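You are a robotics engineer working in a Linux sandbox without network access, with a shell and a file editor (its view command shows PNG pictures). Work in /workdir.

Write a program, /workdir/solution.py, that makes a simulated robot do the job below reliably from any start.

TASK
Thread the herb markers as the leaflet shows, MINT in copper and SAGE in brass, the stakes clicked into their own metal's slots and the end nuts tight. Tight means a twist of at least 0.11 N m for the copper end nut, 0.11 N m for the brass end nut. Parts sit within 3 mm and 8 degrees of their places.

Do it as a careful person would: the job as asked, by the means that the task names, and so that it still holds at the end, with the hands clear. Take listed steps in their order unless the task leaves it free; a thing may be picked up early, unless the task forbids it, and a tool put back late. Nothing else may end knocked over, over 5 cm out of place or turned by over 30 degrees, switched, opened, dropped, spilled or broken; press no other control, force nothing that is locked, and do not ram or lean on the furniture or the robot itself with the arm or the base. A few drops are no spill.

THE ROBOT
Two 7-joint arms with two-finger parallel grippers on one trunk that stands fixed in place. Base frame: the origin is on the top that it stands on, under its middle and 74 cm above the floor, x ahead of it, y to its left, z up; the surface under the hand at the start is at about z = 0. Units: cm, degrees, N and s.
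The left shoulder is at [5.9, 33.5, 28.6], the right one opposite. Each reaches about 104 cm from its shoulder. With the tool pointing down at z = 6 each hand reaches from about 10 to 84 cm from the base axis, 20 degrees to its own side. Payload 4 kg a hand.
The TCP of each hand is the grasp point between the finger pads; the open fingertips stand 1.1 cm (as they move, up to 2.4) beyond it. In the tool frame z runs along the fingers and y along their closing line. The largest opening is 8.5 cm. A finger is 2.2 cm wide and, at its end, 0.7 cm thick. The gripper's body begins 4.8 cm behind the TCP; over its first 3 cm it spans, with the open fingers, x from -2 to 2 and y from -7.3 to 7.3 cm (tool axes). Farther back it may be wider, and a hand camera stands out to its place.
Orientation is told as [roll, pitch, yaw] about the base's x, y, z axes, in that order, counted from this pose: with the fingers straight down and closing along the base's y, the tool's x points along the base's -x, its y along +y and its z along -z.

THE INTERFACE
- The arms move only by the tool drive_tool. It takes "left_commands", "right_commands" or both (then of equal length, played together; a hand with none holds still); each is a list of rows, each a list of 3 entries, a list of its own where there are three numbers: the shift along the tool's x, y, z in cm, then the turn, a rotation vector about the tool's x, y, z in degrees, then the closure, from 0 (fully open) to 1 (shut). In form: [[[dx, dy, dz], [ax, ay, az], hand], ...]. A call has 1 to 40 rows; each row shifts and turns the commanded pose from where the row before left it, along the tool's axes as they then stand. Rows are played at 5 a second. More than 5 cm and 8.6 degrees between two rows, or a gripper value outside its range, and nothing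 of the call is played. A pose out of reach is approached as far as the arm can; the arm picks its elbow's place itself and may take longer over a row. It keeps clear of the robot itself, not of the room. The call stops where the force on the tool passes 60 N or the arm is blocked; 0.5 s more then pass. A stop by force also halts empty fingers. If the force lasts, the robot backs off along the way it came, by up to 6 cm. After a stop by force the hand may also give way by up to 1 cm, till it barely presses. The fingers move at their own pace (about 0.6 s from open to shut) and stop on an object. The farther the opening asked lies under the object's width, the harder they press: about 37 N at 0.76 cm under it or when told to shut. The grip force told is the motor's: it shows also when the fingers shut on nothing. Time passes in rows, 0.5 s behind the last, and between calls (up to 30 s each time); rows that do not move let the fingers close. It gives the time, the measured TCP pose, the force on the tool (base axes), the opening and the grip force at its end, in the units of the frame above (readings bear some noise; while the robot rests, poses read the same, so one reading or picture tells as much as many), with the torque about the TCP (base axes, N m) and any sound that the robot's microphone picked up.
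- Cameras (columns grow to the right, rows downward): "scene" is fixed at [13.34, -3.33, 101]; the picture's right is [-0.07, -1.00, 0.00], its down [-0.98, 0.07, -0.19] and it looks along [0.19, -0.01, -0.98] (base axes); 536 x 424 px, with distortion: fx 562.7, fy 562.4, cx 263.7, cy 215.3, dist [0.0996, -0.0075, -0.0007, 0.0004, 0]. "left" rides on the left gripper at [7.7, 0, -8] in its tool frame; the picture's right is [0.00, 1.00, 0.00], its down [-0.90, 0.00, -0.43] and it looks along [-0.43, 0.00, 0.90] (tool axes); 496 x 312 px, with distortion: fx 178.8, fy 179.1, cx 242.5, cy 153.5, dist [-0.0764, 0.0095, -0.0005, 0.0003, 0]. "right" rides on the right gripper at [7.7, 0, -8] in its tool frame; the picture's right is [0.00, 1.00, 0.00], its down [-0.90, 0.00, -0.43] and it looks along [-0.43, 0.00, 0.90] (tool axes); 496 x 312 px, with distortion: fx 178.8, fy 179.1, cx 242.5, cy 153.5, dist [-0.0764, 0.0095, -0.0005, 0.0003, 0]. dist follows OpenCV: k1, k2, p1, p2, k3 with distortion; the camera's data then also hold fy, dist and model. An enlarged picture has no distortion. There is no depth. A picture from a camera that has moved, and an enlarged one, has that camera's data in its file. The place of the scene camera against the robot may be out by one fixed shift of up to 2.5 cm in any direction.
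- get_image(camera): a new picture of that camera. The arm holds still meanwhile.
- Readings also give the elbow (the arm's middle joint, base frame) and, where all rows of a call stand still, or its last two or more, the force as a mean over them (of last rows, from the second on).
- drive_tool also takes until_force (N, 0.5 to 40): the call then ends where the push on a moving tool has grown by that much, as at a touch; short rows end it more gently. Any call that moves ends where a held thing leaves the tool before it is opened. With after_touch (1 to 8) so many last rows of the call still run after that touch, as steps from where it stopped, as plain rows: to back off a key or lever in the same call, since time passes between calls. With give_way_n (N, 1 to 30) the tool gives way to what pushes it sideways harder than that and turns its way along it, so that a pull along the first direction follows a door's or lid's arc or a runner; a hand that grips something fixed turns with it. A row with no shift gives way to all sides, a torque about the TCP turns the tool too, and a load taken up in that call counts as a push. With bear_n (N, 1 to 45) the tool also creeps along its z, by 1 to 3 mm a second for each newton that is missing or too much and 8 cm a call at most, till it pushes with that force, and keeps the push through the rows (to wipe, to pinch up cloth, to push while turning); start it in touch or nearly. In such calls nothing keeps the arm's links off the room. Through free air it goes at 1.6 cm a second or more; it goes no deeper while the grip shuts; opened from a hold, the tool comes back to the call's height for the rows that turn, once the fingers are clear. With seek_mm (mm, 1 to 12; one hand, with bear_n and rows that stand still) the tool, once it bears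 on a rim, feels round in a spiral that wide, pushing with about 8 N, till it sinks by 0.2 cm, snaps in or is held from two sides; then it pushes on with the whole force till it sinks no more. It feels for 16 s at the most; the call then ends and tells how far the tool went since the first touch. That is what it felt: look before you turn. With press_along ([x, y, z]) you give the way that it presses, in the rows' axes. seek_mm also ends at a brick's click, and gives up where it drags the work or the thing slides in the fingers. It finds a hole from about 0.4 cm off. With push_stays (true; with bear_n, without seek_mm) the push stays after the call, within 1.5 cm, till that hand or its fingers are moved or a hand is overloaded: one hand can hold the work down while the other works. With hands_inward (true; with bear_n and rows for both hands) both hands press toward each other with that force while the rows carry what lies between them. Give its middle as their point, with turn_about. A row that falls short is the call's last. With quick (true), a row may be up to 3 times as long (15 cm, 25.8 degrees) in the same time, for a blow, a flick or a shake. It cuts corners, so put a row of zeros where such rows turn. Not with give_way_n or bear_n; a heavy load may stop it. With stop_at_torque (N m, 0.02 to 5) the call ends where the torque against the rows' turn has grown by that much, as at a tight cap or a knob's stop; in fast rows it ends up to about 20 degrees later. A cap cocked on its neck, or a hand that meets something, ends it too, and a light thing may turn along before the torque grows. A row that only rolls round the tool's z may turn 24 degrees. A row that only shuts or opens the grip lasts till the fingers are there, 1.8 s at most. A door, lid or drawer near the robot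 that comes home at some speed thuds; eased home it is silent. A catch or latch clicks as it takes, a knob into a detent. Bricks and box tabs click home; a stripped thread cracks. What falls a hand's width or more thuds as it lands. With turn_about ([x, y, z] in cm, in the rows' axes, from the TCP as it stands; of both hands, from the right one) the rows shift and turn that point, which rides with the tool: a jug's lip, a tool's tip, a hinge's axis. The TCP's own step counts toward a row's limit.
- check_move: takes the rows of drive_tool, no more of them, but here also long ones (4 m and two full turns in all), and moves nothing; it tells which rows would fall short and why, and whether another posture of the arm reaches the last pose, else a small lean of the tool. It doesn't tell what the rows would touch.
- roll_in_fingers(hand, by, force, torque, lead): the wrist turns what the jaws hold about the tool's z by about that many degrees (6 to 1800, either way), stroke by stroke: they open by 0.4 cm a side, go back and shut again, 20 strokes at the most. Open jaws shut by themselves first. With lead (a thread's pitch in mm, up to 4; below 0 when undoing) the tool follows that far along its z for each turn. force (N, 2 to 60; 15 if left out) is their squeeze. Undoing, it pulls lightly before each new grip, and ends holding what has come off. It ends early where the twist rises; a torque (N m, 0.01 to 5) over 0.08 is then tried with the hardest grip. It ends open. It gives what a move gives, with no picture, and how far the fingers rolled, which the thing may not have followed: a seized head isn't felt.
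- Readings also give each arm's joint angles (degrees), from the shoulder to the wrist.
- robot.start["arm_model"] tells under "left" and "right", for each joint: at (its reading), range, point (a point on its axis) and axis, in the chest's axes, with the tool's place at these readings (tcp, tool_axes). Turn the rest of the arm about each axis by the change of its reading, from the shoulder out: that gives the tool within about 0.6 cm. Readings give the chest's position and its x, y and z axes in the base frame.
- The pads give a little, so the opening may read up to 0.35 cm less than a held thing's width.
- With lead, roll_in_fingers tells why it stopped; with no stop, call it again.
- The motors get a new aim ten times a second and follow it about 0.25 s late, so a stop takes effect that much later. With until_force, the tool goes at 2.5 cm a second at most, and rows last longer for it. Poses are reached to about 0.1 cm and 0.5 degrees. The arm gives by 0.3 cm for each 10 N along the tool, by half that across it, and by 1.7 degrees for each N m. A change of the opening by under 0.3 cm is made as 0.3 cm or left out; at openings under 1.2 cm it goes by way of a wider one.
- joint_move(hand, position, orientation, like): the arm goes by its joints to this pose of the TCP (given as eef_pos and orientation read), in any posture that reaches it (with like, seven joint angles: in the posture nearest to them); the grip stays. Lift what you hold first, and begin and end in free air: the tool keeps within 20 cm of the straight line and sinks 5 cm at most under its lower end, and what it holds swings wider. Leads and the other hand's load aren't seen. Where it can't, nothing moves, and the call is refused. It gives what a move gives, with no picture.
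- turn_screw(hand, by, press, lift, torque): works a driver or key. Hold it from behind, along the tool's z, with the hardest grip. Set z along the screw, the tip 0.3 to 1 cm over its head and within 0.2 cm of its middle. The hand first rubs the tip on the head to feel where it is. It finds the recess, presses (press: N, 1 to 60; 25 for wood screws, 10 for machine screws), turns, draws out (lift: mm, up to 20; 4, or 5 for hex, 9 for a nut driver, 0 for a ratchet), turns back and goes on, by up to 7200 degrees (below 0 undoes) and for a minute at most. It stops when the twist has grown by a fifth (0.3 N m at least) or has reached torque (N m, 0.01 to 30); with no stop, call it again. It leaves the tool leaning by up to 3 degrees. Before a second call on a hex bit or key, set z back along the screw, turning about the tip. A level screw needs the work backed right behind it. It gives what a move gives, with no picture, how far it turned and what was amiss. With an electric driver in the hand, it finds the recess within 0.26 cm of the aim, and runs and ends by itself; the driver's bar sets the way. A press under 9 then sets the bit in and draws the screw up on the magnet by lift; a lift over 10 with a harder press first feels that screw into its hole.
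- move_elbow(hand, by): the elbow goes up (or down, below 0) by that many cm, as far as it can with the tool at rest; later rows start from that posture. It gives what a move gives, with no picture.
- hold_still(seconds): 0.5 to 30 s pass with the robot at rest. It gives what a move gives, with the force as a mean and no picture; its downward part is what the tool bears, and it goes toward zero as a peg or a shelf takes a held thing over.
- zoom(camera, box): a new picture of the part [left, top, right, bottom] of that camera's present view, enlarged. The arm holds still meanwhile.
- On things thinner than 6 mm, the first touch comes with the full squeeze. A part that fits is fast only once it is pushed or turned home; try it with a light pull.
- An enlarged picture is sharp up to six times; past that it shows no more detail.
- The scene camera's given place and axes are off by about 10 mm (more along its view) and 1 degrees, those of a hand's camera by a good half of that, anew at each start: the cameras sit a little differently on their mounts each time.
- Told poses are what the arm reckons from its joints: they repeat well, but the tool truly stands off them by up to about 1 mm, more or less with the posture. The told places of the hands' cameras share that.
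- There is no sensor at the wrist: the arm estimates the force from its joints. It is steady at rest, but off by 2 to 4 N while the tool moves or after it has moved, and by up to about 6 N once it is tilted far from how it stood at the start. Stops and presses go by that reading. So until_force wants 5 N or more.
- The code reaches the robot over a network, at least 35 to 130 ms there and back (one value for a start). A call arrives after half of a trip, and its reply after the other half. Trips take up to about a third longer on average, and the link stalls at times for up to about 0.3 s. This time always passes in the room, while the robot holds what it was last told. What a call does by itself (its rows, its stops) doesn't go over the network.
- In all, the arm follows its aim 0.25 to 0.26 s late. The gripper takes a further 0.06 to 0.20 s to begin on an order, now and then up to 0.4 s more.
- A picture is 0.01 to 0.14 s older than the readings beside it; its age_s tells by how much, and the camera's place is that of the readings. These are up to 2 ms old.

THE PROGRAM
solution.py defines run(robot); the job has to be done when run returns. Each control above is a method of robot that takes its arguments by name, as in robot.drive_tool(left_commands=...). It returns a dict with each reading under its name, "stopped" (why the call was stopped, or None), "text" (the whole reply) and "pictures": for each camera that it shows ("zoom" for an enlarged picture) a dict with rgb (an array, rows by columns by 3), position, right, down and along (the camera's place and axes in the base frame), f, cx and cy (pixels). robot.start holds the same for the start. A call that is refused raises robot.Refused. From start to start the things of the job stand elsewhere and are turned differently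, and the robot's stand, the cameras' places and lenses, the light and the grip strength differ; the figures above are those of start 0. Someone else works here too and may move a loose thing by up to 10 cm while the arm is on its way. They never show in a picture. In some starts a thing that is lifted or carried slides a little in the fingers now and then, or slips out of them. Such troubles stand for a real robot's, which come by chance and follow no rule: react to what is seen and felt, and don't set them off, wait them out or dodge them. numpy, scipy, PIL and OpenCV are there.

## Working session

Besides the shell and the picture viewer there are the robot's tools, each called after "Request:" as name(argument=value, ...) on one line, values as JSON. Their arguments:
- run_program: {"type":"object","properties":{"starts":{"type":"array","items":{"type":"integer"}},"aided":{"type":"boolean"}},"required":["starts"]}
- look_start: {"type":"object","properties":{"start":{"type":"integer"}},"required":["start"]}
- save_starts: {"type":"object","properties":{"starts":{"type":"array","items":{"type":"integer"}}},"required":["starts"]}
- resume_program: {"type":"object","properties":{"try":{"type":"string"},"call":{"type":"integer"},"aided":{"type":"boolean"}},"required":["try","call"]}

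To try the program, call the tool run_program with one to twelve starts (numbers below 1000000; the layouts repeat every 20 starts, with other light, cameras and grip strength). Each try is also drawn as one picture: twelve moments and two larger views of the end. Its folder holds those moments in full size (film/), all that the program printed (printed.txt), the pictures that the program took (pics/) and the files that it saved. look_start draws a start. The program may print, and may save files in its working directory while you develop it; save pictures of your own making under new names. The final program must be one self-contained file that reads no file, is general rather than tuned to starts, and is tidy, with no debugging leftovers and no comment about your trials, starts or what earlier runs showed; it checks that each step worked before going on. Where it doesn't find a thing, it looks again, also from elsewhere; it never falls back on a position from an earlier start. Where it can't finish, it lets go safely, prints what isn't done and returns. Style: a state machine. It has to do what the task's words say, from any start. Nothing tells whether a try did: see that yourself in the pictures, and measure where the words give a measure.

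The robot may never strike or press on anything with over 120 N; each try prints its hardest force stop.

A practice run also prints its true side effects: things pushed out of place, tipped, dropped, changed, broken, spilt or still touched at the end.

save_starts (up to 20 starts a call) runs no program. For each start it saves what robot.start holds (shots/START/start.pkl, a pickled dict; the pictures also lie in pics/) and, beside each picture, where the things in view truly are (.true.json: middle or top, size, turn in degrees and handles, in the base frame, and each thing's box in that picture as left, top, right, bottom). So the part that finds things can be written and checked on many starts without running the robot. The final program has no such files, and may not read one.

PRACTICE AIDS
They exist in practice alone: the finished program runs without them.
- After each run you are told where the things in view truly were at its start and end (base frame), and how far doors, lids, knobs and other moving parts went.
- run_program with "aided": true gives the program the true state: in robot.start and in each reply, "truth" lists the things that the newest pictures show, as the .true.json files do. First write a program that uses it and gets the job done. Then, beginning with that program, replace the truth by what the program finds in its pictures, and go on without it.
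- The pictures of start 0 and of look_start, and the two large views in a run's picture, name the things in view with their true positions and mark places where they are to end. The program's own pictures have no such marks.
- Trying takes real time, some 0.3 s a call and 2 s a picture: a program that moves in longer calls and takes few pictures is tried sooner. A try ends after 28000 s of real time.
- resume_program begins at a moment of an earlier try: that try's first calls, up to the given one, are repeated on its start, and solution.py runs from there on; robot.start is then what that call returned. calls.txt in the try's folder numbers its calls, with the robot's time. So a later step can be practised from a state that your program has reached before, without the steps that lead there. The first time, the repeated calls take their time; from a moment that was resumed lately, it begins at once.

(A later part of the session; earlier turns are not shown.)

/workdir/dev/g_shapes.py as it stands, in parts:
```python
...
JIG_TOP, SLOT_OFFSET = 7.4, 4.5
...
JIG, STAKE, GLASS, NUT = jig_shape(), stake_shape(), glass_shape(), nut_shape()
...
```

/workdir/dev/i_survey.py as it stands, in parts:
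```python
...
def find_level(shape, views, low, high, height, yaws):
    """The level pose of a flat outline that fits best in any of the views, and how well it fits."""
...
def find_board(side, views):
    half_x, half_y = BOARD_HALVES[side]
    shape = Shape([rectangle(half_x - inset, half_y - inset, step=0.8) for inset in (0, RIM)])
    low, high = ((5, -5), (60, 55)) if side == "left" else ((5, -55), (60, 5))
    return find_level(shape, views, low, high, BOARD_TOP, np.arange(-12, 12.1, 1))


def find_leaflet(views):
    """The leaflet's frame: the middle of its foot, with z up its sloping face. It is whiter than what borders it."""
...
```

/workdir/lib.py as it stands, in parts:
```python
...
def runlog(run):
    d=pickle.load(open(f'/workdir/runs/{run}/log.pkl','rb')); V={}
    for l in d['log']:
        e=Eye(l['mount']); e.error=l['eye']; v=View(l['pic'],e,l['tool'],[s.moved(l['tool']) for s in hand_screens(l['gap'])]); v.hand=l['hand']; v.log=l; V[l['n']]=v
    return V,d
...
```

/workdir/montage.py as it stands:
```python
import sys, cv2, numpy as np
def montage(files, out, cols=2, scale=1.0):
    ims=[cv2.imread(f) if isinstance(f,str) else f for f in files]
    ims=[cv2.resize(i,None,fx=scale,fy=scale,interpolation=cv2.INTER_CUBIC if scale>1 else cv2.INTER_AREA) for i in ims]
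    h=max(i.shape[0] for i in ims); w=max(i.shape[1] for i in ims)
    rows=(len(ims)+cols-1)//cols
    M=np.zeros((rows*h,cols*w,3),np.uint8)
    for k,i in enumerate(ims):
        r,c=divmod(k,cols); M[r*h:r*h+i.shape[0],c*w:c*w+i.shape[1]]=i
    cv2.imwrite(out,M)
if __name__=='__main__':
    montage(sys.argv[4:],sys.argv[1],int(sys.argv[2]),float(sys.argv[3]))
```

```bash
cd /workdir && cat dev/i_survey.py dev/h_calib.py; cat off.py; cat dev/d_view.py
```

```text
# ---------------------------------------------------------------- surveying the table

LOW, HIGH = np.array([4.0, -62.0]), np.array([62.0, 56.0])
BOARD_TOP, RIM = 0.8, 0.55
BOARD_HALVES = {"left": (9.0, 11.0), "right": (11.0, 10.0)}


def find_level(shape, views, low, high, height, yaws):
    """The level pose of a flat outline that fits best in any of the views, and how well it fits."""
    found = []
    for view in views:
        guess = search_plane(shape, [view], low, high, height, turn(Z, yaws), 0.17)[0]
        frame, share = fit(shape, guess, [view], (1, 1, 0.4, 0.01, 0.01, 3), (0.3, 0.2, 0.2))
        found.append((pose(frame[:3, :3], (*frame[:2, 3], height)),
                      share * view.shows(carry(frame, shape.edges[:, :3])).mean()))
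    return max(found, key=lambda pair: pair[1])


def find_board(side, views):
    half_x, half_y = BOARD_HALVES[side]
    shape = Shape([rectangle(half_x - inset, half_y - inset, step=0.8) for inset in (0, RIM)])
    low, high = ((5, -5), (60, 55)) if side == "left" else ((5, -55), (60, 5))
    return find_level(shape, views, low, high, BOARD_TOP, np.arange(-12, 12.1, 1))


def find_leaflet(views):
    """The leaflet's frame: the middle of its foot, with z up its sloping face. It is whiter than what borders it."""
    foot, up = np.linspace(-20.3, 20.3, 16), np.linspace(1, 9, 6)
    inside = np.vstack([grid([0], foot, [0.5]), grid([0], (-20.6, 20.6), up)])
    outside = np.vstack([grid([-0.35], foot, [-0.6]), grid([0], (-21.7, 21.7), up)])
    places = grid(np.arange(25, 66, 0.5), np.arange(-25, 25.1, 0.75), [0.0])
    best = (-np.inf, None)
    whiteness = [np.dstack([np.log(v.smooth.min(axis=2) + 8), 1.5 * np.log((v.smooth[..., 2] + 8) / (v.smooth[..., 0] + 8))])
                 for v in views]
    for yaw in np.arange(-8, 8.1, 2):
        rotation = turn(Z, yaw) @ turn(Y, 30)
        inner, outer = (places[:, None] + points @ rotation.T for points in (inside, outside))
        scores = sum((np.clip((view.colours(inner, white) - view.colours(outer, white)).min(axis=-1), -0.1, 0.25)
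                      * view.shows(inner)).mean(axis=1) for view, white in zip(views, whiteness)) / len(views)
        best = max(best, (scores.max(), pose(rotation, places[scores.argmax()])), key=lambda pair: pair[0])
    return best[::-1]


def chroma(rgb):
    return (rgb + 4) / (rgb + 4).sum(axis=-1, keepdims=True)


class Heaps:
    """Crumpled cloths: large patches unlike the table in colour, taken to rise from their edges."""

    CELL, SLOPE, TOP = 0.5, 1.2, 11.0

    def __init__(self, views, known):
        votes = 0
        self.corner = HIGH + 12
        for view in views:
            above = from_above(view, LOW - 12, self.corner, 0.0, self.CELL)
            free = above.seen & ~np.any([block.hides(view.place, above.plane) for block in known], axis=0)
            colour = chroma(above.rgb)
            odd = np.linalg.norm(colour - np.median(colour[free], axis=0), axis=-1) > 0.13
            votes = votes + free * np.where(odd, 1.0, -1.0)
        cloth = ndimage.binary_opening(ndimage.binary_closing(votes > 0, iterations=1), np.ones((7, 7)))
        cloth = ndimage.distance_transform_edt(ndimage.distance_transform_edt(~cloth) <= 4) > 4
        cloth[0, 0] = True
        self.outside = self.CELL * (ndimage.distance_transform_edt(~cloth) - ndimage.distance_transform_edt(cloth))

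    def distance(self, points):
        cells = np.clip(np.round((self.corner - points[..., :2]) / self.CELL), 0, np.array(self.outside.shape) - 1)
        outside = self.outside[tuple(np.moveaxis(cells.astype(int), -1, 0))]
        return np.maximum((self.SLOPE * outside + points[..., 2] - 1.5) / np.hypot(self.SLOPE, 1), points[..., 2] - self.TOP)


def spots_in(view, low, high, height, cell=0.15):
    """Places and colours of bead-sized patches that stand out from what lies round them."""
    above = from_above(view, low, high, height, cell)
    light = np.log(cv2.GaussianBlur(above.rgb, (0, 0), 0.1 / cell) + 10)
    mean = light.mean(axis=2, keepdims=True)
    features = np.concatenate([2.0 * (light - mean), 0.8 * mean], axis=2)
    inner, reach = cv2.GaussianBlur(features, (0, 0), 0.25 / cell), int(2.1 / cell)
    wide = np.pad(inner, ((reach, reach), (reach, reach), (0, 0)), mode="edge")
    rows, columns = inner.shape[:2]
    offsets = np.round(reach * (1 + turn(Z, np.arange(0, 360, 7.5)) @ X)[:, :2]).astype(int)
    unlike = np.min([((inner - wide[v:v + rows, u:u + columns]) ** 2).sum(axis=2) for u, v in offsets], axis=0)
    contrast = cv2.GaussianBlur(np.sqrt(unlike), (0, 0), 0.5 / cell)
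    contrast *= ndimage.binary_erosion(above.seen, iterations=int(1 / cell))
    peaks = (contrast == ndimage.maximum_filter(contrast, int(2.4 / cell))) & (contrast > 0.1)
    disc = grid(*[np.arange(-4, 5)] * 2)
    disc = disc[np.abs(np.hypot(*disc.T) - 3.5) < 1] * 0.15 / cell
    return [(above.plane[v, u], np.median(sample(above.rgb, (disc + (u, v))[None])[0], axis=0)) for v, u in np.argwhere(peaks)]


# ---------------------------------------------------------------- calibrating a camera on the jig

JIG_CORNERS = grid((-8, 8), (-3.2, 3.2), [0.0])
JIG_MATCH = 0.6


def settle_eye(views, jig):
    """Finds where a hand's camera truly sits from views of the jig; gives the jig's pose and how well it fits."""
    eye, seen = views[0].eye, []
    for view in views:
        yaws = heading(jig[:3, 0]) + np.arange(-3, 3.1, 1.5)
        seeds = [search_plane(JIG, [view], jig[:2, 3] - 11, jig[:2, 3] + 11, height, turn(Z, yaws), 0.12)[0]
                 for height in JIG_TOP + np.linspace(-1.4, 1.4, 5)]
        seen.append(inverse(view.frame) @ best_fit(JIG, seeds, [view], (1, 1, 1, 2, 2, 3), (0.3, 0.2, 0.1, 0.05))[0])

    def moved(state):
        return jig @ pose(turn(Z, state[8]), (*state[6:8], 0))

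    def misses(state):
        rows = [carry(view.told @ nudge(state[:6]) @ local, JIG_CORNERS) - carry(moved(state), JIG_CORNERS)
                for view, local in zip(views, seen)]
        return np.concatenate([np.ravel(rows), 5 * state[3:6]])

    state = optimize.least_squares(misses, np.zeros(9), loss="soft_l1", f_scale=0.2).x
    eye.error = nudge(state[:6])
    jig = fit(JIG, moved(state), views, (1, 1, 0.02, 0.01, 0.01, 2), (0.12, 0.08, 0.06, 0.04), eye=eye)[0]
    return pose(turn(Z, heading(jig[:3, 0])), (*jig[:2, 3], JIG_TOP)), min(agreement(JIG, jig, view) for view in views)


def yellowness(colours):
    """Where a metal's colours lie between red (0) and yellow (1)."""
    red, green, blue = colours[colours.max(axis=1) <= max(250, np.percentile(colours.max(axis=1), 20))].T
    return float(np.median((green - blue) / np.maximum(red - blue, 5)))


def copper_first(jig, views):
    """The jig's frame with x toward the copper plate."""
    plate = grid(SLOT_OFFSET + np.linspace(-1.6, 1.6, 6), (-1.3, -1.1, 1.1, 1.3), [0.0])
    return min((jig, jig @ pose(turn(Z, 180))),
               key=lambda frame: yellowness(np.vstack([view.colours(carry(frame, plate)) for view in views])))
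# offline restore of a logged moment on the kinematic mock
from mock import *
import sys
src=open('/workdir/dev/x_log.py').read(); exec(src[src.index('def restore'):src.index('def wrap_state')])
def offline(run,n):
    V,d=runlog(run); m=pickle.loads(d['marks'][n]); R=Mock(0); R.start['arm_model']=d['fixed']['model']
    R.st.update(m.get('readings',{})); R.start.update(m.get('readings',{})); j=Job(R); restore(j,m,d['fixed']); R.arms=j.rig.arms
    return j,V,m


# ---------------------------------------------------------------- pictures

def camera_pose(picture):
    return pose(np.column_stack([picture[k] for k in ("right", "down", "along")]), picture["position"])


class Eye:
    """A camera's mount: the place in the tool frame that the robot tells, and how far it truly sits off that."""

    def __init__(self, mount=np.eye(4)):
        self.mount, self.error = mount, np.eye(4)


class View:
    """A picture with its camera, the pose of the tool that bears it, and the blocks that hide things in it."""

    def __init__(self, picture, eye, tool, screens=()):
        self.rgb = np.asarray(picture["rgb"], np.float32)
        self.smooth = cv2.GaussianBlur(self.rgb, (0, 0), 0.8)
        self.size = np.array(self.rgb.shape[1::-1])
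        self.focal = np.array([picture["f"], picture.get("fy", picture["f"])], float)
        self.centre = np.array([picture["cx"], picture["cy"]], float)
        self.lens = np.array(picture.get("dist", np.zeros(5)), float)
        self.eye, self.tool, self.told, self.screens = eye, tool, tool @ eye.mount, list(screens)

    @property
    def frame(self):
        return self.told @ self.eye.error

    @property
    def place(self):
        return self.frame[:3, 3]

    def pixels(self, local):
        """Where points given in the camera's own axes fall in the picture."""
        flat = local[..., :2] / np.maximum(local[..., 2:], 1e-3)
        if self.lens.any():
            k1, k2, p1, p2, k3 = self.lens
            x, y = flat[..., 0], flat[..., 1]
            r2 = x * x + y * y
            flat = flat * (1 + r2 * (k1 + r2 * (k2 + r2 * k3)))[..., None] + np.stack(
                [2 * p1 * x * y + p2 * (r2 + 2 * x * x), p1 * (r2 + 2 * y * y) + 2 * p2 * x * y], axis=-1)
        return flat * self.focal + self.centre

    def project(self, points):
        return self.pixels(carry(inverse(self.frame), points))

    def scale(self, point):
        """Pixels to a cm at a point."""
        return self.focal[0] / max(carry(inverse(self.frame), point)[2], 1.0)

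    def frames(self, points):
        at = self.project(points)
        return ((at >= 1) & (at <= self.size - 2)).all(axis=-1)

    def shows(self, points):
        shown = self.frames(points)
        for screen in self.screens:
            shown &= ~screen.hides(self.place, points)
        return shown

    def colours(self, points, image=None):
        return sample(self.smooth if image is None else image, self.project(points))


def sample(image, at):
    """The image's values at an array of pixel places."""
    rows = np.clip(at, -1e4, 1e4).astype(np.float32).reshape(-1, at.shape[-2], 2)
    values = cv2.remap(image, rows, None, cv2.INTER_LINEAR, borderMode=cv2.BORDER_REPLICATE)
    return values.reshape(at.shape[:-1] + image.shape[2:])


def from_above(view, low, high, height, cm_per_pixel):
    """The same picture as the camera would have taken it looking straight down on a patch of a level plane."""
    xs, ys = np.arange(high[0], low[0], -cm_per_pixel), np.arange(high[1], low[1], -cm_per_pixel)
    plane = grid(xs, ys, [height]).reshape(len(xs), len(ys), 3)
    blur = 0.45 * cm_per_pixel * view.scale(plane.mean(axis=(0, 1)))
    source = cv2.GaussianBlur(view.rgb, (0, 0), blur) if blur > 0.5 else view.rgb
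    x, y, z = view.place
    picture = {"rgb": view.colours(plane, source), "f": (z - height) / cm_per_pixel,
               "cx": (high[1] - y) / cm_per_pixel, "cy": (high[0] - x) / cm_per_pixel}
    out = View(picture, Eye(), pose(np.column_stack([-Y, -X, -Z]), view.place))
    out.plane, out.seen = plane, view.shows(plane)
    return out


def shrunk(view, point, half, cm_per_pixel):
    """A small square picture round a point, taken as if the camera faced it."""
    count = int(half / cm_per_pixel)
    far = np.linalg.norm(point - view.place)
    axes = swing(view.frame[:3, 2], point - view.place) @ view.frame[:3, :3]
    steps = np.arange(-count, count + 1) * cm_per_pixel
    plane = (point + grid(steps, steps) @ axes[:, 1::-1].T).reshape(len(steps), len(steps), 3)
    blur = 0.45 * cm_per_pixel * view.scale(point)
    source = cv2.GaussianBlur(view.rgb, (0, 0), blur) if blur > 0.5 else view.rgb
    picture = {"rgb": view.colours(plane, source), "f": far / cm_per_pixel, "cx": count, "cy": count}
    out = View(picture, Eye(), pose(axes, view.place), view.screens)
    out.seen = view.frames(plane)
    return out
```

```bash
cd /workdir && cat dev/e_fit.py; cat lib.py
```

```text
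# ---------------------------------------------------------------- fitting outlines to pictures

def crease(a, b, face, other=None, step=0.2):
    """Rows of point, direction and the two faces' normals along a straight edge."""
    a, b = np.array(a, float), np.array(b, float)
    count = max(int(np.linalg.norm(b - a) / step), 1)
    points = a + np.outer((np.arange(count) + 0.7) / (count + 0.4), b - a)
    return np.hstack([points, np.tile([*unit(b - a), *face, *(face if other is None else other)], (count, 1))])


def rectangle(half_x, half_y, z=0.0, middle=(0, 0), step=0.2):
    corners = np.array([(1, 1, 0), (-1, 1, 0), (-1, -1, 0), (1, -1, 0)]) * (half_x, half_y, 0) + (*middle, z)
    return np.vstack([crease(corners[i - 1], corners[i], Z, step=step) for i in range(4)])


def ring(radius, z, face, other=None, count=20):
    """A round edge about the z axis; the faces' normals are given as outward and upward parts."""
    out = turn(Z, (np.arange(count) + 0.5) * 360 / count) @ X
    normals = [out * n[0] + Z * n[1] for n in (face, face if other is None else other)]
    return np.hstack([out * radius + Z * z, np.cross(Z, out), *normals])


def lathe(profile, count=28):
    """Points and normals of the smooth skin that a profile of radius and height sweeps about z, foot first."""
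    profile = np.array(profile, float)
    slope = unit(np.gradient(profile, axis=0))
    out = (turn(Z, np.linspace(0, 360, count + 1)) @ X)[None]
    points = out * profile[:, None, :1] + Z * profile[:, None, 1:]
    return np.concatenate([points, out * slope[:, None, 1:] - Z * slope[:, None, :1]], axis=-1)


class Shape:
    """The edges and smooth skins of a thing, and the blocks of it that may hide them."""

    def __init__(self, edges, skins=(), screens=()):
        self.edges, self.skins, self.screens = np.vstack(edges), skins, screens

    def outline(self, eye):
        """The points and directions of the lines that show from a place in the thing's own axes."""
        e = self.edges
        rays = unit(eye - e[:, :3])
        rows = [e[np.maximum((rays * e[:, 6:9]).sum(axis=1), (rays * e[:, 9:]).sum(axis=1)) > 0.12, :6]]
        for skin in self.skins:
            facing = ((eye - skin[..., :3]) * skin[..., 3:]).sum(axis=-1)
            for a, b in ((np.s_[:-1], np.s_[1:]), (np.s_[:, :-1], np.s_[:, 1:])):
                cross = facing[a] * facing[b] < 0
                share = (facing[a][cross] / (facing[a][cross] - facing[b][cross]))[:, None]
                limb = skin[a][cross] * (1 - share) + skin[b][cross] * share
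                rows.append(np.hstack([limb[:, :3], unit(np.cross(limb[:, 3:], eye - limb[:, :3]))]))
        rows = np.vstack(rows)
        for screen in self.screens:
            rows = rows[~screen.hides(eye, rows[:, :3])]
        return rows[:, :3], rows[:, 3:]

    def drawn(self, frame, view):
        """The outline's points that the view shows, with their pixels and their normals in the picture."""
        points, along = self.outline(carry(inverse(frame), view.place))
        shown = view.shows(carry(frame, points))
        points, along = points[shown], along[shown]
        at = view.project(carry(frame, points))
        tangents = unit(view.project(carry(frame, points + 0.01 * along)) - at)
        return points, at, tangents[:, ::-1] * (1, -1)


BINS = 12


def edge_maps(view):
    """For each direction, how clearly an edge crosses it at each pixel, from 0 to 1."""
    image = cv2.GaussianBlur(view.rgb, (0, 0), 0.7)
    dx, dy = (cv2.Sobel(image, cv2.CV_32F, *order) / 8 for order in ((1, 0), (0, 1)))
    xx, yy, xy = (dx * dx).sum(axis=2), (dy * dy).sum(axis=2), (dx * dy).sum(axis=2)
    total = xx + yy + 1e-6
    faint = 2.5 * np.sqrt(np.median(total)) + 0.04 * cv2.GaussianBlur(image.max(axis=2), (0, 0), 3) + 0.5
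    seen = ndimage.binary_erosion(view.seen, iterations=2)
    clear = total / (total + faint ** 2) * seen
    angles = np.arange(BINS) * np.pi / BINS
    return np.stack([clear * (((c * c * xx + 2 * c * s * xy + s * s * yy) / total) ** 3 - 0.25)
                     for c, s in zip(np.cos(angles), np.sin(angles))]).astype(np.float32) / 0.75


def bins_of(normals):
    return np.round(np.arctan2(normals[:, 1], normals[:, 0]) * BINS / np.pi).astype(int) % BINS


def search_plane(shape, views, low, high, height, rotations, cm_per_pixel, most=1, apart=3.0):
    """The likeliest poses of a thing whose origin lies in a patch of a level plane, best first."""
    scores = 0
    for view in views:
        above = from_above(view, low, high, height, cm_per_pixel)
        (columns, rows), (u0, v0) = above.size, above.size // 2
        maps = np.pad(edge_maps(above), ((0, 0), (v0, v0), (u0, u0)))
        layers = np.zeros((len(rotations), rows, columns), np.float32)
        for rotation, layer in zip(rotations, layers):
            _, at, normals = shape.drawn(pose(rotation, above.plane[v0, u0]), above)
            for (u, v), k in zip(np.round(at).astype(int), bins_of(normals)):
                layer += maps[k, v:v + rows, u:u + columns] / len(at)
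        scores = scores + layers
    found = []
    for _ in range(most):
        k, v, u = np.unravel_index(scores.argmax(), scores.shape)
        found.append(pose(rotations[k], above.plane[v, u]))
        near = np.linalg.norm(above.plane - above.plane[v, u], axis=-1) < apart
        for rotation, layer in zip(rotations, scores):
            if np.trace(rotation.T @ rotations[k]) > 2.96:
                layer[near] = -1
    return found


def search_steps(shape, frames, view, steps, pivot, size=2.4, cm_per_pixel=0.04):
    """The best pose that one of the steps along a pivot's axes (a shift, then a turn) makes of one of the frames."""
    turns = pivot[:3, :3] @ Rotation.from_rotvec(steps[:, 3:], degrees=True).as_matrix()
    places, shown = carry(pivot, steps[:, :3]), shape.drawn(frames[0], view)[0]
    small = shrunk(view, carry(frames[0], shown.mean(axis=0) if len(shown) else np.zeros(3)), size, cm_per_pixel)
    maps = edge_maps(small)
    scores = np.tile(-0.02 * (steps ** 2 / np.maximum(steps ** 2, 1e-9).max(axis=0)).sum(axis=1), (len(frames), 1))
    for frame, row in zip(frames, scores):
        points, _, normals = shape.drawn(frame, small)
        for point, k in zip(carry(inverse(pivot) @ frame, points), bins_of(normals)):
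            u, v = np.clip(np.round(small.project(places + turns @ point)), 0, small.size - 1).astype(int).T
            row += maps[k, v, u] / len(points)
    k, best = np.unravel_index(scores.argmax(), scores.shape)
    return pose(turns[best], places[best]) @ inverse(pivot) @ frames[k]


def edges_near(shape, frame, view, reach):
    """For each outline point, the edge in the picture within so many pixels across it."""
    points, at, normals = shape.drawn(frame, view)
    if not len(points):
        return points, normals, np.zeros(0), np.zeros(0), np.zeros(0)
    steps = np.arange(-np.ceil(reach) - 2, np.ceil(reach) + 2.1, 0.5)
    lines = at[:, None] + steps[:, None] * normals[:, None]
    beside = (normals[:, ::-1] * (1, -1))[:, None] * np.clip(0.035 * view.scale(frame[:3, 3]), 1, 3)
    profile = sum(sample(view.smooth, lines + k * beside) for k in (-1, -0.5, 0, 0.5, 1)) / 5
    slope, steps = np.linalg.norm(profile[:, 4:] - profile[:, :-4], axis=-1) / 2, steps[2:-2]
    peaks = (slope[:, 1:-1] >= slope[:, :-2]) & (slope[:, 1:-1] > slope[:, 2:])
    faint = 1.5 + 0.02 * profile.max(axis=-1).mean(axis=1)
    merit = peaks * np.sqrt(slope[:, 1:-1]) * np.exp(-(steps[1:-1] / reach) ** 2)
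    rows, k = np.arange(len(points)), merit.argmax(axis=1) + 1
    before, top, after = slope[rows, k - 1], slope[rows, k], slope[rows, k + 1]
    offsets = steps[k] + 0.25 * (before - after) / np.minimum(before - 2 * top + after, -1e-6)
    clear = top ** 2 / (top ** 2 + faint ** 2) * peaks.any(axis=1)
    return points, normals, (at * normals).sum(axis=1) + offsets, clear, offsets


def fit(shape, frame, views, freedom, reaches=(0.15, 0.1, 0.06, 0.04), axes=None, about=None, eye=None):
    """Moves a pose till the outline lies on the edges in all views, looking ever less far (in cm) for them.

    Freedom is how far it may be off along the axes and about a point (its own, if none are given).
    With an eye, that camera's error is found as well. Gives the pose and the share of the outline that fits.
    """
    pivot = pose(frame[:3, :3] if axes is None else axes, frame[:3, 3] if about is None else about)
    own, first_error = inverse(pivot) @ frame, np.eye(4) if eye is None else eye.error
    spread = np.concatenate([freedom, [0.8, 0.8, 0.8, 1, 1, 1] if eye else []])
    spread = spread * np.resize([1, 1, 1] + [np.pi / 180] * 3, len(spread))
    state = np.zeros(len(spread))

    def placed(values):
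        if eye:
            eye.error = first_error @ nudge(values[6:])
        return pivot @ nudge(values[:6]) @ own

    for reach in reaches:
        pixels = [max(reach * view.scale(frame[:3, 3]), 2.0) for view in views]
        found = [edges_near(shape, placed(state), view, px) for view, px in zip(views, pixels)]
        trust = np.concatenate([f[3] * min(1.0, 40 / max(len(f[3]), 1)) for f in found])
        widths = np.concatenate([np.full(len(f[3]), px / 3) for f, px in zip(found, pixels)])

        def misses(values):
            at = placed(values)
            return np.concatenate([(v.project(carry(at, f[0])) * f[1]).sum(axis=1) - f[2] for v, f in zip(views, found)])

        slopes = np.column_stack([(misses(state + 1e-4 * e) - misses(state)) / 1e-4 for e in np.eye(len(state))])
        for _ in range(4):
            miss = misses(state)
            weighted = slopes.T * trust / (1 + (miss / widths) ** 2) ** 2 / widths ** 2
            state = state - np.linalg.solve(weighted @ slopes + np.diag(spread ** -2.0),
                                            weighted @ miss + state / spread ** 2)
    frame = placed(state)
    return frame, float(np.mean([agreement(shape, frame, view) for view in views]))


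def best_fit(shape, seeds, *arguments, **options):
    return max((fit(shape, seed, *arguments, **options) for seed in seeds), key=lambda pair: pair[1])


def agreement(shape, frame, view, within=0.025):
    """The share of the outline that has an edge on it."""
    pixels = max(within * view.scale(frame[:3, 3]), 1.0)
    clear, offsets = edges_near(shape, frame, view, 2.5 * pixels)[3:]
    return float((clear * np.exp(-(offsets / pixels) ** 2 / 2)).sum() / max(len(clear), 8))
# offline helpers (dev only)
import glob, pickle, os
for f in sorted(glob.glob('/workdir/dev/[a-w]_*.py')): exec(compile(open(f).read(),f,'exec'))
from montage import montage
np.set_printoptions(precision=2,suppress=True,linewidth=170)
def bgr(a): return np.ascontiguousarray(np.clip(a,0,255).astype(np.uint8)[...,::-1])
def ortho(v,x0,x1,y0,y1,z=0,res=.25):
    xs=np.arange(x1,x0,-res); ys=np.arange(y1,y0,-res); P=grid(xs,ys,[z]).reshape(len(xs),len(ys),3)
    im=bgr(v.colours(P,v.rgb)); at=v.project(P); loc=carry(inverse(v.frame),P)
    im[~((at>=0)&(at<v.size)).all(-1)|(loc[...,2]<.35*np.linalg.norm(loc,axis=-1))]=0
    for x in range(int(np.ceil(x0/10))*10,int(x1),10): cv2.line(im,(0,int((x1-x)/res)),(8,int((x1-x)/res)),(0,0,255)); cv2.putText(im,str(x),(8,int((x1-x)/res)+3),0,.35,(0,0,255))
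    for y in range(int(np.ceil(y0/10))*10,int(y1),10): cv2.line(im,(int((y1-y)/res),im.shape[0]-1),(int((y1-y)/res),im.shape[0]-30),(0,0,255)); cv2.putText(im,str(y),(int((y1-y)/res)+1,im.shape[0]-3),0,.35,(0,0,255))
    return im
def load(path):
    d=pickle.load(open(path,'rb')); eyes={h:Eye(next((inverse(l['tool'])@camera_pose(l['pic']) for l in d['log'] if l['hand']==h),np.eye(4))) for h in HANDS}; d['eyes']=eyes; d['views']={}
    for l in d['log']:
        v=View(l['pic'],eyes[l['hand']],l['tool'],[s.moved(l['tool']) for s in hand_screens(l['gap'])]); v.hand=l['hand']; v.tag=l['tag']; v.gap=l['gap']
        d['views'].setdefault(l['tag'],[]).append(v)
    return d
def overlay(v,shape,frame,col=(0,255,0),im=None,k=1):
    if im is None: im=cv2.resize(bgr(v.rgb),None,fx=k,fy=k,interpolation=cv2.INTER_CUBIC)
    _,at,n=shape.drawn(frame,v)
    for p in at: cv2.circle(im,tuple(np.round(((p+.5)*k-.5)*16).astype(int)),14,col,-1,cv2.LINE_AA,4)
    return im
def crop(v,im,P,half,k=1,out=200):
    c=(v.project(np.array(P))+.5)*k-.5; h=half*v.scale(P)*k; s=out/(2*h)
    return cv2.warpAffine(im,np.array([[s,0,out/2-c[0]*s],[0,s,out/2-c[1]*s]]),(out,out),flags=cv2.INTER_AREA)
def dims(make,p0,items,iters=3,reach=.06,names=None):
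    """items: (frame, views, freedom, eye). alternates pose fits with a joint linear step on the dimensions."""
    p=np.array(p0,float)
    for it in range(iters):
        S=make(p); H=np.eye(len(p))*10; g=np.zeros(len(p)); q=[]
        for item in items:
            fr,views,free,eye=item
            fr,a=fit(S,fr,views,free,(reach,reach*.7),eye=eye); item[0]=fr; q.append(a); Js=[];rs=[];ws=[]
            for v in views:
                px=max(reach*v.scale(fr[:3,3]),2); pts,n,t,c,off=edges_near(S,fr,v,px)
                if len(pts)<5: continue
                f=lambda P,F=fr:(v.project(carry(F,P))*n).sum(1); base=f(pts); cols=[]; e=carry(inverse(fr),v.place); P0=S.outline(e)[0]
                idx=[np.argmin(np.linalg.norm(P0-x,axis=1)) for x in pts]
                for k in range(len(p)):
                    P1=make(p+1e-5*np.eye(len(p))[k]).outline(e)[0]
                    cols.append((f(P1[idx])-base)/1e-5 if len(P1)==len(P0) else base*0)
                cols+=[(f(pts,fr@nudge(1e-5*e6))-base)/1e-5 for e6 in np.eye(6)]
                if eye:
                    e0=eye.error
                    for e6 in np.eye(6): eye.error=e0@nudge(1e-5*e6); cols.append((f(pts)-base)/1e-5)
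                    eye.error=e0
                Js.append(np.column_stack(cols)); rs.append(off); ws.append(c/(1+(off/(px/2))**2)**2)
            J=np.vstack(Js); r=np.concatenate(rs); w=np.concatenate(ws); A=(J.T*w)@J; b=(J.T*w)@r; n_=len(p)
            sp=np.array(list(free)+([.8,.8,.8,1,1,1] if eye else []))*np.resize([1,1,1]+[np.pi/180]*3,J.shape[1]-n_)
            Bi=np.linalg.inv(A[n_:,n_:]+np.diag(sp**-2.)); H+=A[:n_,:n_]-A[:n_,n_:]@Bi@A[n_:,:n_]; g+=b[:n_]-A[:n_,n_:]@Bi@b[n_:]
        p=p+np.linalg.solve(H,g); print(np.array2string(p,precision=3),'agree',np.round(np.mean(q),2),np.round(np.min(q),2))
    return p
def loadall(ss=(0,1,3,4,5,6,7,8,9)):
    E=pickle.load(open('/workdir/data/eyes.pkl','rb')); D={}
    for s in ss:
        D[s]=load(f'/workdir/data/{s}.pkl')
        for h in HANDS: D[s]['eyes'][h].error=E[s][h]
    return D

def start_views(s,d):
    st=pickle.load(open(f'/workdir/shots/{s}/start.pkl','rb')); out=[]
    st=d['start']
    for h in HANDS:
        T=pose(Rotation.from_euler("xyz",st[h+"_orientation"],degrees=True).as_matrix()@DOWN,st[h+"_eef_pos"])
        out.append(View(st['pictures'][h],d['eyes'][h],T,[b.moved(T) for b in hand_screens(8.5)]))
    return out
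def parts_of(d): return {k:t for k,t in d['truth'].items() if ('bead' in k or 'glass' in k or 'nut' in k) and 'board' not in k}
def runlog(run):
    d=pickle.load(open(f'/workdir/runs/{run}/log.pkl','rb')); V={}
    for l in d['log']:
        e=Eye(l['mount']); e.error=l['eye']; v=View(l['pic'],e,l['tool'],[s.moved(l['tool']) for s in hand_screens(l['gap'])]); v.hand=l['hand']; v.log=l; V[l['n']]=v
    return V,d
def tf(F): return f'{F[:3,3]} z{F[:3,2]} head {heading(F[:3,0]):.1f}'
def delta(F,F2): d=inverse(F)@F2; return np.r_[d[:3,3],np.degrees(Rotation.from_matrix(d[:3,:3]).as_rotvec())]
```

```bash
cd /workdir && cat dev/k_bench.py dev/c_room.py; cat > t34.py <<'E'
from lib import *
import time, resource, tracemalloc
V,d=runlog('019_start6')
ov=[V[3],V[7],V[11]]; wide=[V[4],V[8],V[12]]
def T(name,f):
    tracemalloc.start(); c,w=time.process_time(),time.time(); r=f(); print(name,'cpu %.1f wall %.1f peak %.0f MB'%(time.process_time()-c,time.time()-w,tracemalloc.get_traced_memory()[1]/1e6)); tracemalloc.stop(); return r
T('board',lambda:find_board('left',ov[:1]))
T('leaflet',lambda:find_leaflet(wide))
T('jig',lambda:find_level(JIG,ov[2:],(15,-20),(48,16),JIG_TOP,np.arange(0,180,2.)))
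E
python3 t34.py; OPENBLAS_NUM_THREADS=1 python3 t34.py
```

```text
# ---------------------------------------------------------------- what is known of the bench

WORKSPACE = [TABLE, Block.between((-50, 55, 0), (100, 90, 150))]
UNKNOWN = Block.between((10, -70, 0), (70, 70, 20))


class Spot:
    """Something bead-sized. Its kind and pose are known once it has been looked at closely."""

    def __init__(self, place, tint):
        self.place, self.tint = place, tint
        self.kind = self.frame = None
        self.looks, self.grasps = [], []

    def block(self):
        if self.kind is None:
            return Block(pose(place=self.place), (0, 0, 0), 1.35)
        if self.kind.letter:
            return Block(self.frame, (0.8, 0.8, 0.8), 0.25)
        return Block(self.frame, (0, 0, self.kind.half - 0.5), self.kind.radius + 0.15)


class Bench:
    """The things on the table; it tells the rig what is in the way of its arms and cameras."""

    def __init__(self, rig):
        self.rig, self.jig, self.leaflet, self.cloths = rig, None, [], []
        self.boards, self.stakes, self.stacks, self.spots = {}, {}, {}, []
        rig.things = {"workspace": WORKSPACE, "unknown": [UNKNOWN]}

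    def seat(self, metal):
        return self.jig @ pose(place=(SLOT_OFFSET if metal == "copper" else -SLOT_OFFSET, 0, 0))

    def stack_height(self, metal):
        return COLLAR + sum(2 * kind.half for kind in self.stacks[metal])

    def board_blocks(self, spare=0.0):
        return [Block.between((-x - spare, -y - spare, -5), (x + spare, y + spare, 0), self.boards[side])
                for side, (x, y) in BOARD_HALVES.items()]

    def publish(self):
        rails = [Block.between((x - 0.7, -1.3, 0), (x + 0.7, 8.7, 1.9), self.boards["right"]) for x in (4.5, -5.0)]
        jig = [Block.between((-8.15, -3.35, -JIG_TOP), (8.15, 3.35, 0), self.jig),
               Block.between((-9, -4.7, -JIG_TOP), (9, 4.7, 0.6 - JIG_TOP), self.jig)]
        things = {"workspace": WORKSPACE, "boards": self.board_blocks(0.25), "rails": rails, "jig": jig,
                  "leaflet": self.leaflet, "cloths": self.cloths, **{spot: [spot.block()] for spot in self.spots}}
        for metal, frame in self.stakes.items():
            things[metal] = [Block.between((-0.7, -0.1, -BLADE), (0.7, 0.1, 0), frame, 0.2),
                             Block.between((0, 0, 0), (0, 0, ROD_TIP), frame, 0.45), Block(frame @ pose(place=Z * 0.6), (0, 0, 0), 1.2)]
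        for metal in self.stacks:
            things[metal] = [Block.between((0, 0, 0), (0, 0, ROD_TIP - 0.2), self.seat(metal), 0.3),
                             Block.between((-1, -1, 0), (1, 1, self.stack_height(metal)), self.seat(metal))]
        self.rig.things = things
        self.rig.screens = [Block.between((-7.9, -3.1, -JIG_TOP), (7.9, 3.1, -0.15), self.jig), *self.leaflet,
                            *(block for metal in self.stacks for block in things[metal])]

    def edge_distance(self, points):
        """How far points lie outside the nearer board, seen from above."""
        flat = np.asarray(points) * (1, 1, 0) - 2.5 * Z
        return np.min([block.distance(flat) for block in self.board_blocks()], axis=0)

    def floors(self, point):
        """The heights of what a part at this place may lie on."""
        if point[2] > JIG_TOP:
            return [JIG_TOP]
        outside = self.edge_distance(point)
        return [0.0] if outside > 1.7 else [BOARD_TOP] if outside < -0.6 else [0.0, BOARD_TOP]

    # --- taking in pictures

    def find_fixtures(self, overviews, wide_views):
        jig, share = find_level(JIG, overviews, (8, -35), (60, 35), JIG_TOP, np.arange(0, 180, 3))
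        if share < 0.65:
            raise Setback("the jig is not to be seen")
        self.jig = copper_first(jig, overviews)
        if not self.find_surroundings(overviews, wide_views):
            raise Setback("a board or the leaflet is not to be seen")

    def find_surroundings(self, overviews, wide_views):
        """Finds the boards, the leaflet and the cloths; tells whether they were to be seen."""
        boards = {side: find_board(side, overviews) for side in HANDS}
        leaflet, contrast = find_leaflet(wide_views)
        if min(share for _, share in boards.values()) < 0.6 or contrast < 0.08:
            return False
        self.boards = {side: frame for side, (frame, _) in boards.items()}
        self.leaflet = [Block.between((0, -21, 0), (20, 21, 30.6), leaflet, 0.5)]
        self.publish()
        self.cloths = [Heaps(overviews + wide_views, self.rig.screens + self.board_blocks())]
        self.publish()
        return True

    def track_jig(self, view):
        """Follows the jig in a new picture; gives how far a corner of it has moved."""
        jig, share = fit(JIG, self.jig, [view], (0.3, 0.3, 0.001, 0.001, 0.001, 1), (0.25, 0.12, 0.06, 0.04))
        if share < JIG_MATCH:
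            jig, share = find_level(JIG, [view], self.jig[:2, 3] - 22, self.jig[:2, 3] + 22, JIG_TOP, np.arange(0, 180, 3))
            if share < 0.5:
                return None
            jig = copper_first(jig, [view])
        moved = np.linalg.norm(carry(jig, JIG_CORNERS) - carry(self.jig, JIG_CORNERS), axis=1).max()
        self.jig = jig
        self.publish()
        return moved

    def track_boards(self, view):
        for side, (x, y) in BOARD_HALVES.items():
            if view.shows(carry(self.boards[side], grid((-x, 0, x), (-y, 0, y), [0]))).mean() > 0.7:
                frame, share = find_board(side, [view])
                if share > 0.7:
                    self.boards[side] = frame

    def take_in(self, view, middle):
        """Brings the loose things up to date from an overview round a place."""
        low, high = np.maximum(middle[:2] - 32, LOW), np.minimum(middle[:2] + 32, HIGH)
        missing = [metal for metal in WORDS if metal not in self.stacks]
        if missing:
            self.stakes = {metal: frame for metal, frame in self.stakes.items()
                           if not view.shows(carry(frame, STAKE_SKIN)).all()}
            self.stakes.update({metal: frame for metal, frame in stakes_in(view, low, high).items() if metal in missing})
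            self.publish()
        solid = self.rig.blocks(but=("workspace", "boards", *self.spots))
        fresh = []
        for place, colour in spots_in(view, low, high, 1.6):
            floor = max(self.floors(place))
            place = place + (view.place - place) * (floor + 1.2 - place[2]) / (view.place[2] - place[2]) - 0.3 * Z
            if min(block.distance(place + 0.6 * Z) for block in solid) > 0.45:
                fresh.append(Spot(place, tint_of(colour)))
        for place, colour in spots_in(view, self.jig[:2, 3] - 12, self.jig[:2, 3] + 12, JIG_TOP + 0.9):
            x, y, _ = np.abs(carry(inverse(self.jig), place))
            if x < 7.5 and y < 2.8 and np.hypot(x - SLOT_OFFSET, y) > 1.7:
                fresh.append(Spot(place, tint_of(colour)))
        kept = []
        for spot in self.spots:
            twins = [new for new in fresh if np.linalg.norm(new.place - spot.place) < 1.3]
            if twins:
                fresh = [new for new in fresh if new not in twins]
                kept.append(spot if np.linalg.norm(twins[0].tint - spot.tint) < 0.4 else twins[0])
            elif not view.shows(spot.place + grid((-2, 0, 2), (-2, 0, 2), [0])).all():
                kept.append(spot)
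        self.spots = kept + fresh
        self.publish()

    def likeliest(self, kind, patience):
        """The spot to try for a kind of part; with more patience, less likely ones are looked at, and more often."""
        known = [spot for spot in self.spots if spot.kind is kind]
        if known:
            return min(known, key=lambda spot: len(spot.grasps))
        open_spots = [spot for spot in self.spots
                      if spot.kind is None and kind.unlike(spot.tint) + len(spot.looks) < 3 + patience]
        return min(open_spots, key=lambda spot: kind.unlike(spot.tint) + len(spot.looks), default=None)

    def identify(self, spot, views):
        floors = self.floors(spot.place)
        found = recognise(views, spot.place, spot.tint, floors)
        if found:
            spot.kind, frame, level = found
            depth = spot.kind.depth(frame[2, :3])
            if level:
                frame[2, 3] = min(floors, key=lambda floor: abs(floor + depth - frame[2, 3] - 0.1)) + depth
            spot.frame, spot.place = spot.kind.righted(frame, Z), frame[:3, 3]
            self.spots = [other for other in self.spots if other is spot or np.linalg.norm(other.place - spot.place) > 1.5]
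            self.publish()

    def add(self, spot):
        self.spots.append(spot)
        self.publish()

    def remove(self, spot):
        self.spots = [other for other in self.spots if other is not spot]
        self.publish()

    def free_places(self, near):
        """Places where a part can be put down and picked up again from straight above, with their costs."""
        places = grid(np.arange(14, 50, 2.0), np.arange(-42, 43, 2.0), [0.0])
        outside = self.edge_distance(places)
        places[outside < 0, 2] = BOARD_TOP
        room = np.min([block.distance(places + Z) for block in self.rig.blocks(but=("workspace", "boards"))], axis=0)
        from_jig = self.rig.things["jig"][0].distance(places + Z)
        from_arms = np.min([np.linalg.norm((places - arm.shoulder)[:, :2], axis=1) for arm in self.rig.arms.values()], axis=0)
        costs = np.linalg.norm((places - near)[:, :2], axis=1) / 25 + np.maximum(5 - room, 0) / 2 + np.maximum(9 - from_jig, 0) / 3
        costs += np.maximum(3.5 - np.abs(outside), 0) / 2
        costs[(room < 2.6) | (np.abs(outside) < 2.2) | (from_arms < 28)] = np.inf
        chosen = []
        while len(chosen) < 8 and np.isfinite(costs.min()):
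            chosen.append((costs.min(), places[costs.argmin()]))
            costs[np.linalg.norm(places - chosen[-1][1], axis=1) < 4.5] = np.inf
        return chosen


# ---------------------------------------------------------------- room to move in

class Block:
    """A box with rounded edges; with zero sides it is a capsule or a ball."""

    def __init__(self, frame, half, radius=0.0):
        self.frame, self.half, self.radius = frame, np.array(half, float), radius

    @classmethod
    def between(cls, low, high, frame=np.eye(4), radius=0.0):
        low, high = np.array(low, float), np.array(high, float)
        return cls(frame @ pose(place=(low + high) / 2), np.abs(high - low) / 2, radius)

    @classmethod
    def capsule(cls, a, b, radius):
        a, b = np.array(a, float), np.array(b, float)
        return cls(pose(swing(Z, b - a), (a + b) / 2), (0, 0, np.linalg.norm(b - a) / 2), radius)

    def moved(self, frame):
        return Block(frame @ self.frame, self.half, self.radius)

    def distance(self, points):
        over = np.abs((points - self.frame[:3, 3]) @ self.frame[:3, :3]) - self.half
        return np.linalg.norm(np.maximum(over, 0), axis=-1) + np.minimum(over.max(axis=-1), 0) - self.radius

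    def hides(self, eye, points):
        """Which of the points lie behind or in this block as seen from the eye."""
        back, half = inverse(self.frame), self.half + self.radius
        start = carry(back, eye)
        rays = carry(back, points) - start
        rays[np.abs(rays) < 1e-9] = 1e-9
        a, b = (-half - start) / rays, (half - start) / rays
        enters, leaves = np.minimum(a, b).max(axis=-1), np.maximum(a, b).min(axis=-1)
        return (enters < leaves) & (enters < 1) & (leaves > 0)


OPEN = 8.5
PAD_HALF, PAD_THICK = 1.1, 0.75
PALM = -4.8
CAMERA = np.array([7.7, 0.0, -8.0])


def fingertip(gap):
    """How far the fingertips stand beyond the TCP at an opening."""
    return 5.7 * np.sqrt(1 - (gap / 11.4 - 0.105) ** 2) - 3.28


def hand_balls(gap):
    """The hand as rows of x, y, z and radius in the tool frame."""
    tip, inner = fingertip(gap), gap / 2
    pad = grid(np.linspace(-PAD_HALF, PAD_HALF, 5), (inner, inner + PAD_THICK),
               tip - np.array([0, 0.4, 0.9, 1.5, 2.2, 3.0]), [0.0])
    knuckle, elbow = np.array([0, inner + 1.1, tip - 4.3, 1.1]), np.array([0, 4.6 + 0.15 * gap, -6.5, 1.5])
    link = np.linspace(knuckle, elbow, 4)
    half = np.vstack([pad, link + (0.7, 0, 0, 0), link - (0.7, 0, 0, 0),
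                      [(0, 1.2, -6.9, 2.1), (0, 3.4, -7.5, 2.1), (6.0, 2.4, -15.7, 2.8)]])
    body = [(8.4, 0, -9.9, 2.4), (5.5, 0, -11, 2.0), (-3.6, 0, -10.5, 2.2), (0, 0, -11.5, 4.1)]
    wrist = [(0, 0, z, 4.6) for z in (-16, -21, -26)]
    return np.vstack([half, half * (1, -1, 1, 1), body, wrist])


def hand_blocks(gap):
    """The hand and wrist as an obstacle for the other arm."""
    tip, outer = fingertip(gap), gap / 2 + PAD_THICK
    return [Block.between((-PAD_HALF, -outer, tip), (PAD_HALF, outer, tip - 3.5)),
            Block.between((-1, -outer - 1.5, tip - 4.2), (1, outer + 1.5, -5), radius=1.0),
            Block.between((-1, -6.3, -5.5), (1, 6.3, -9), radius=1.0),
            Block.between((0, -2.5, -10), (8.4, 2.5, -16), radius=2.5), Block.capsule((0, 0, -11), (0, 0, -31), 5)]


def hand_screens(gap):
    """Blocks that cover what the hand hides from its own camera."""
    tip, inner = fingertip(gap), gap / 2
    blocks = [Block.between((-2.1, -7.5, -10), (2.1, 7.5, PALM + 0.1))]
    for side in (1, -1):
        blocks += [Block.between((-1.17, side * (inner + 0.04), tip + 0.07), (1.17, side * (inner + 0.9), tip - 3.8)),
                   Block.between((-2.0, side * (inner - 0.1), tip - 3.7), (2.0, side * (inner + 4.5), PALM))]
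    return blocks


def clearance(balls, blocks):
    """The least distance from rows of balls (the last two axes) to any of the blocks."""
    gaps = [(block.distance(balls[..., :3]) - balls[..., 3]).min(axis=-1) for block in blocks]
    return np.min(gaps, axis=0) if gaps else np.full(balls.shape[:-2], 99.0)


def place_balls(frames, balls):
    frames = np.asarray(frames).reshape(-1, 4, 4)
    centres = balls[:, :3] @ frames[:, :3, :3].transpose(0, 2, 1) + frames[:, None, :3, 3]
    return np.concatenate([centres, np.broadcast_to(balls[:, 3:], centres.shape[:2] + (1,))], axis=-1)


def arm_balls(arm, joints):
    """The outer half of the upper arm, the forearm and the wrist, for rows of joint angles."""
    elbows, wrists, _ = arm.forward(joints)
    upper = np.linspace((arm.shoulder + elbows) / 2, elbows, 4, axis=1)
    centres = np.concatenate([upper, np.linspace(elbows, wrists, 7, axis=1)[:, 1:]], axis=1)
    return np.concatenate([centres, np.full(centres.shape[:2] + (1,), 5.5)], axis=-1)


TABLE = Block.between((-60, -150, -20), (150, 150, 0))
TRUNK = [Block.capsule((-2, 0, 0), (-2, 0, 110), 4.0), Block.between((-10, -4.5, 0), (7, 4.5, 13))]
board cpu 0.5 wall 0.5 peak 58 MB
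leaflet cpu 3.8 wall 3.8 peak 29 MB
jig cpu 0.8 wall 0.8 peak 42 MB
board cpu 0.5 wall 0.5 peak 58 MB
leaflet cpu 3.7 wall 3.7 peak 29 MB
jig cpu 0.8 wall 0.8 peak 42 MB
```

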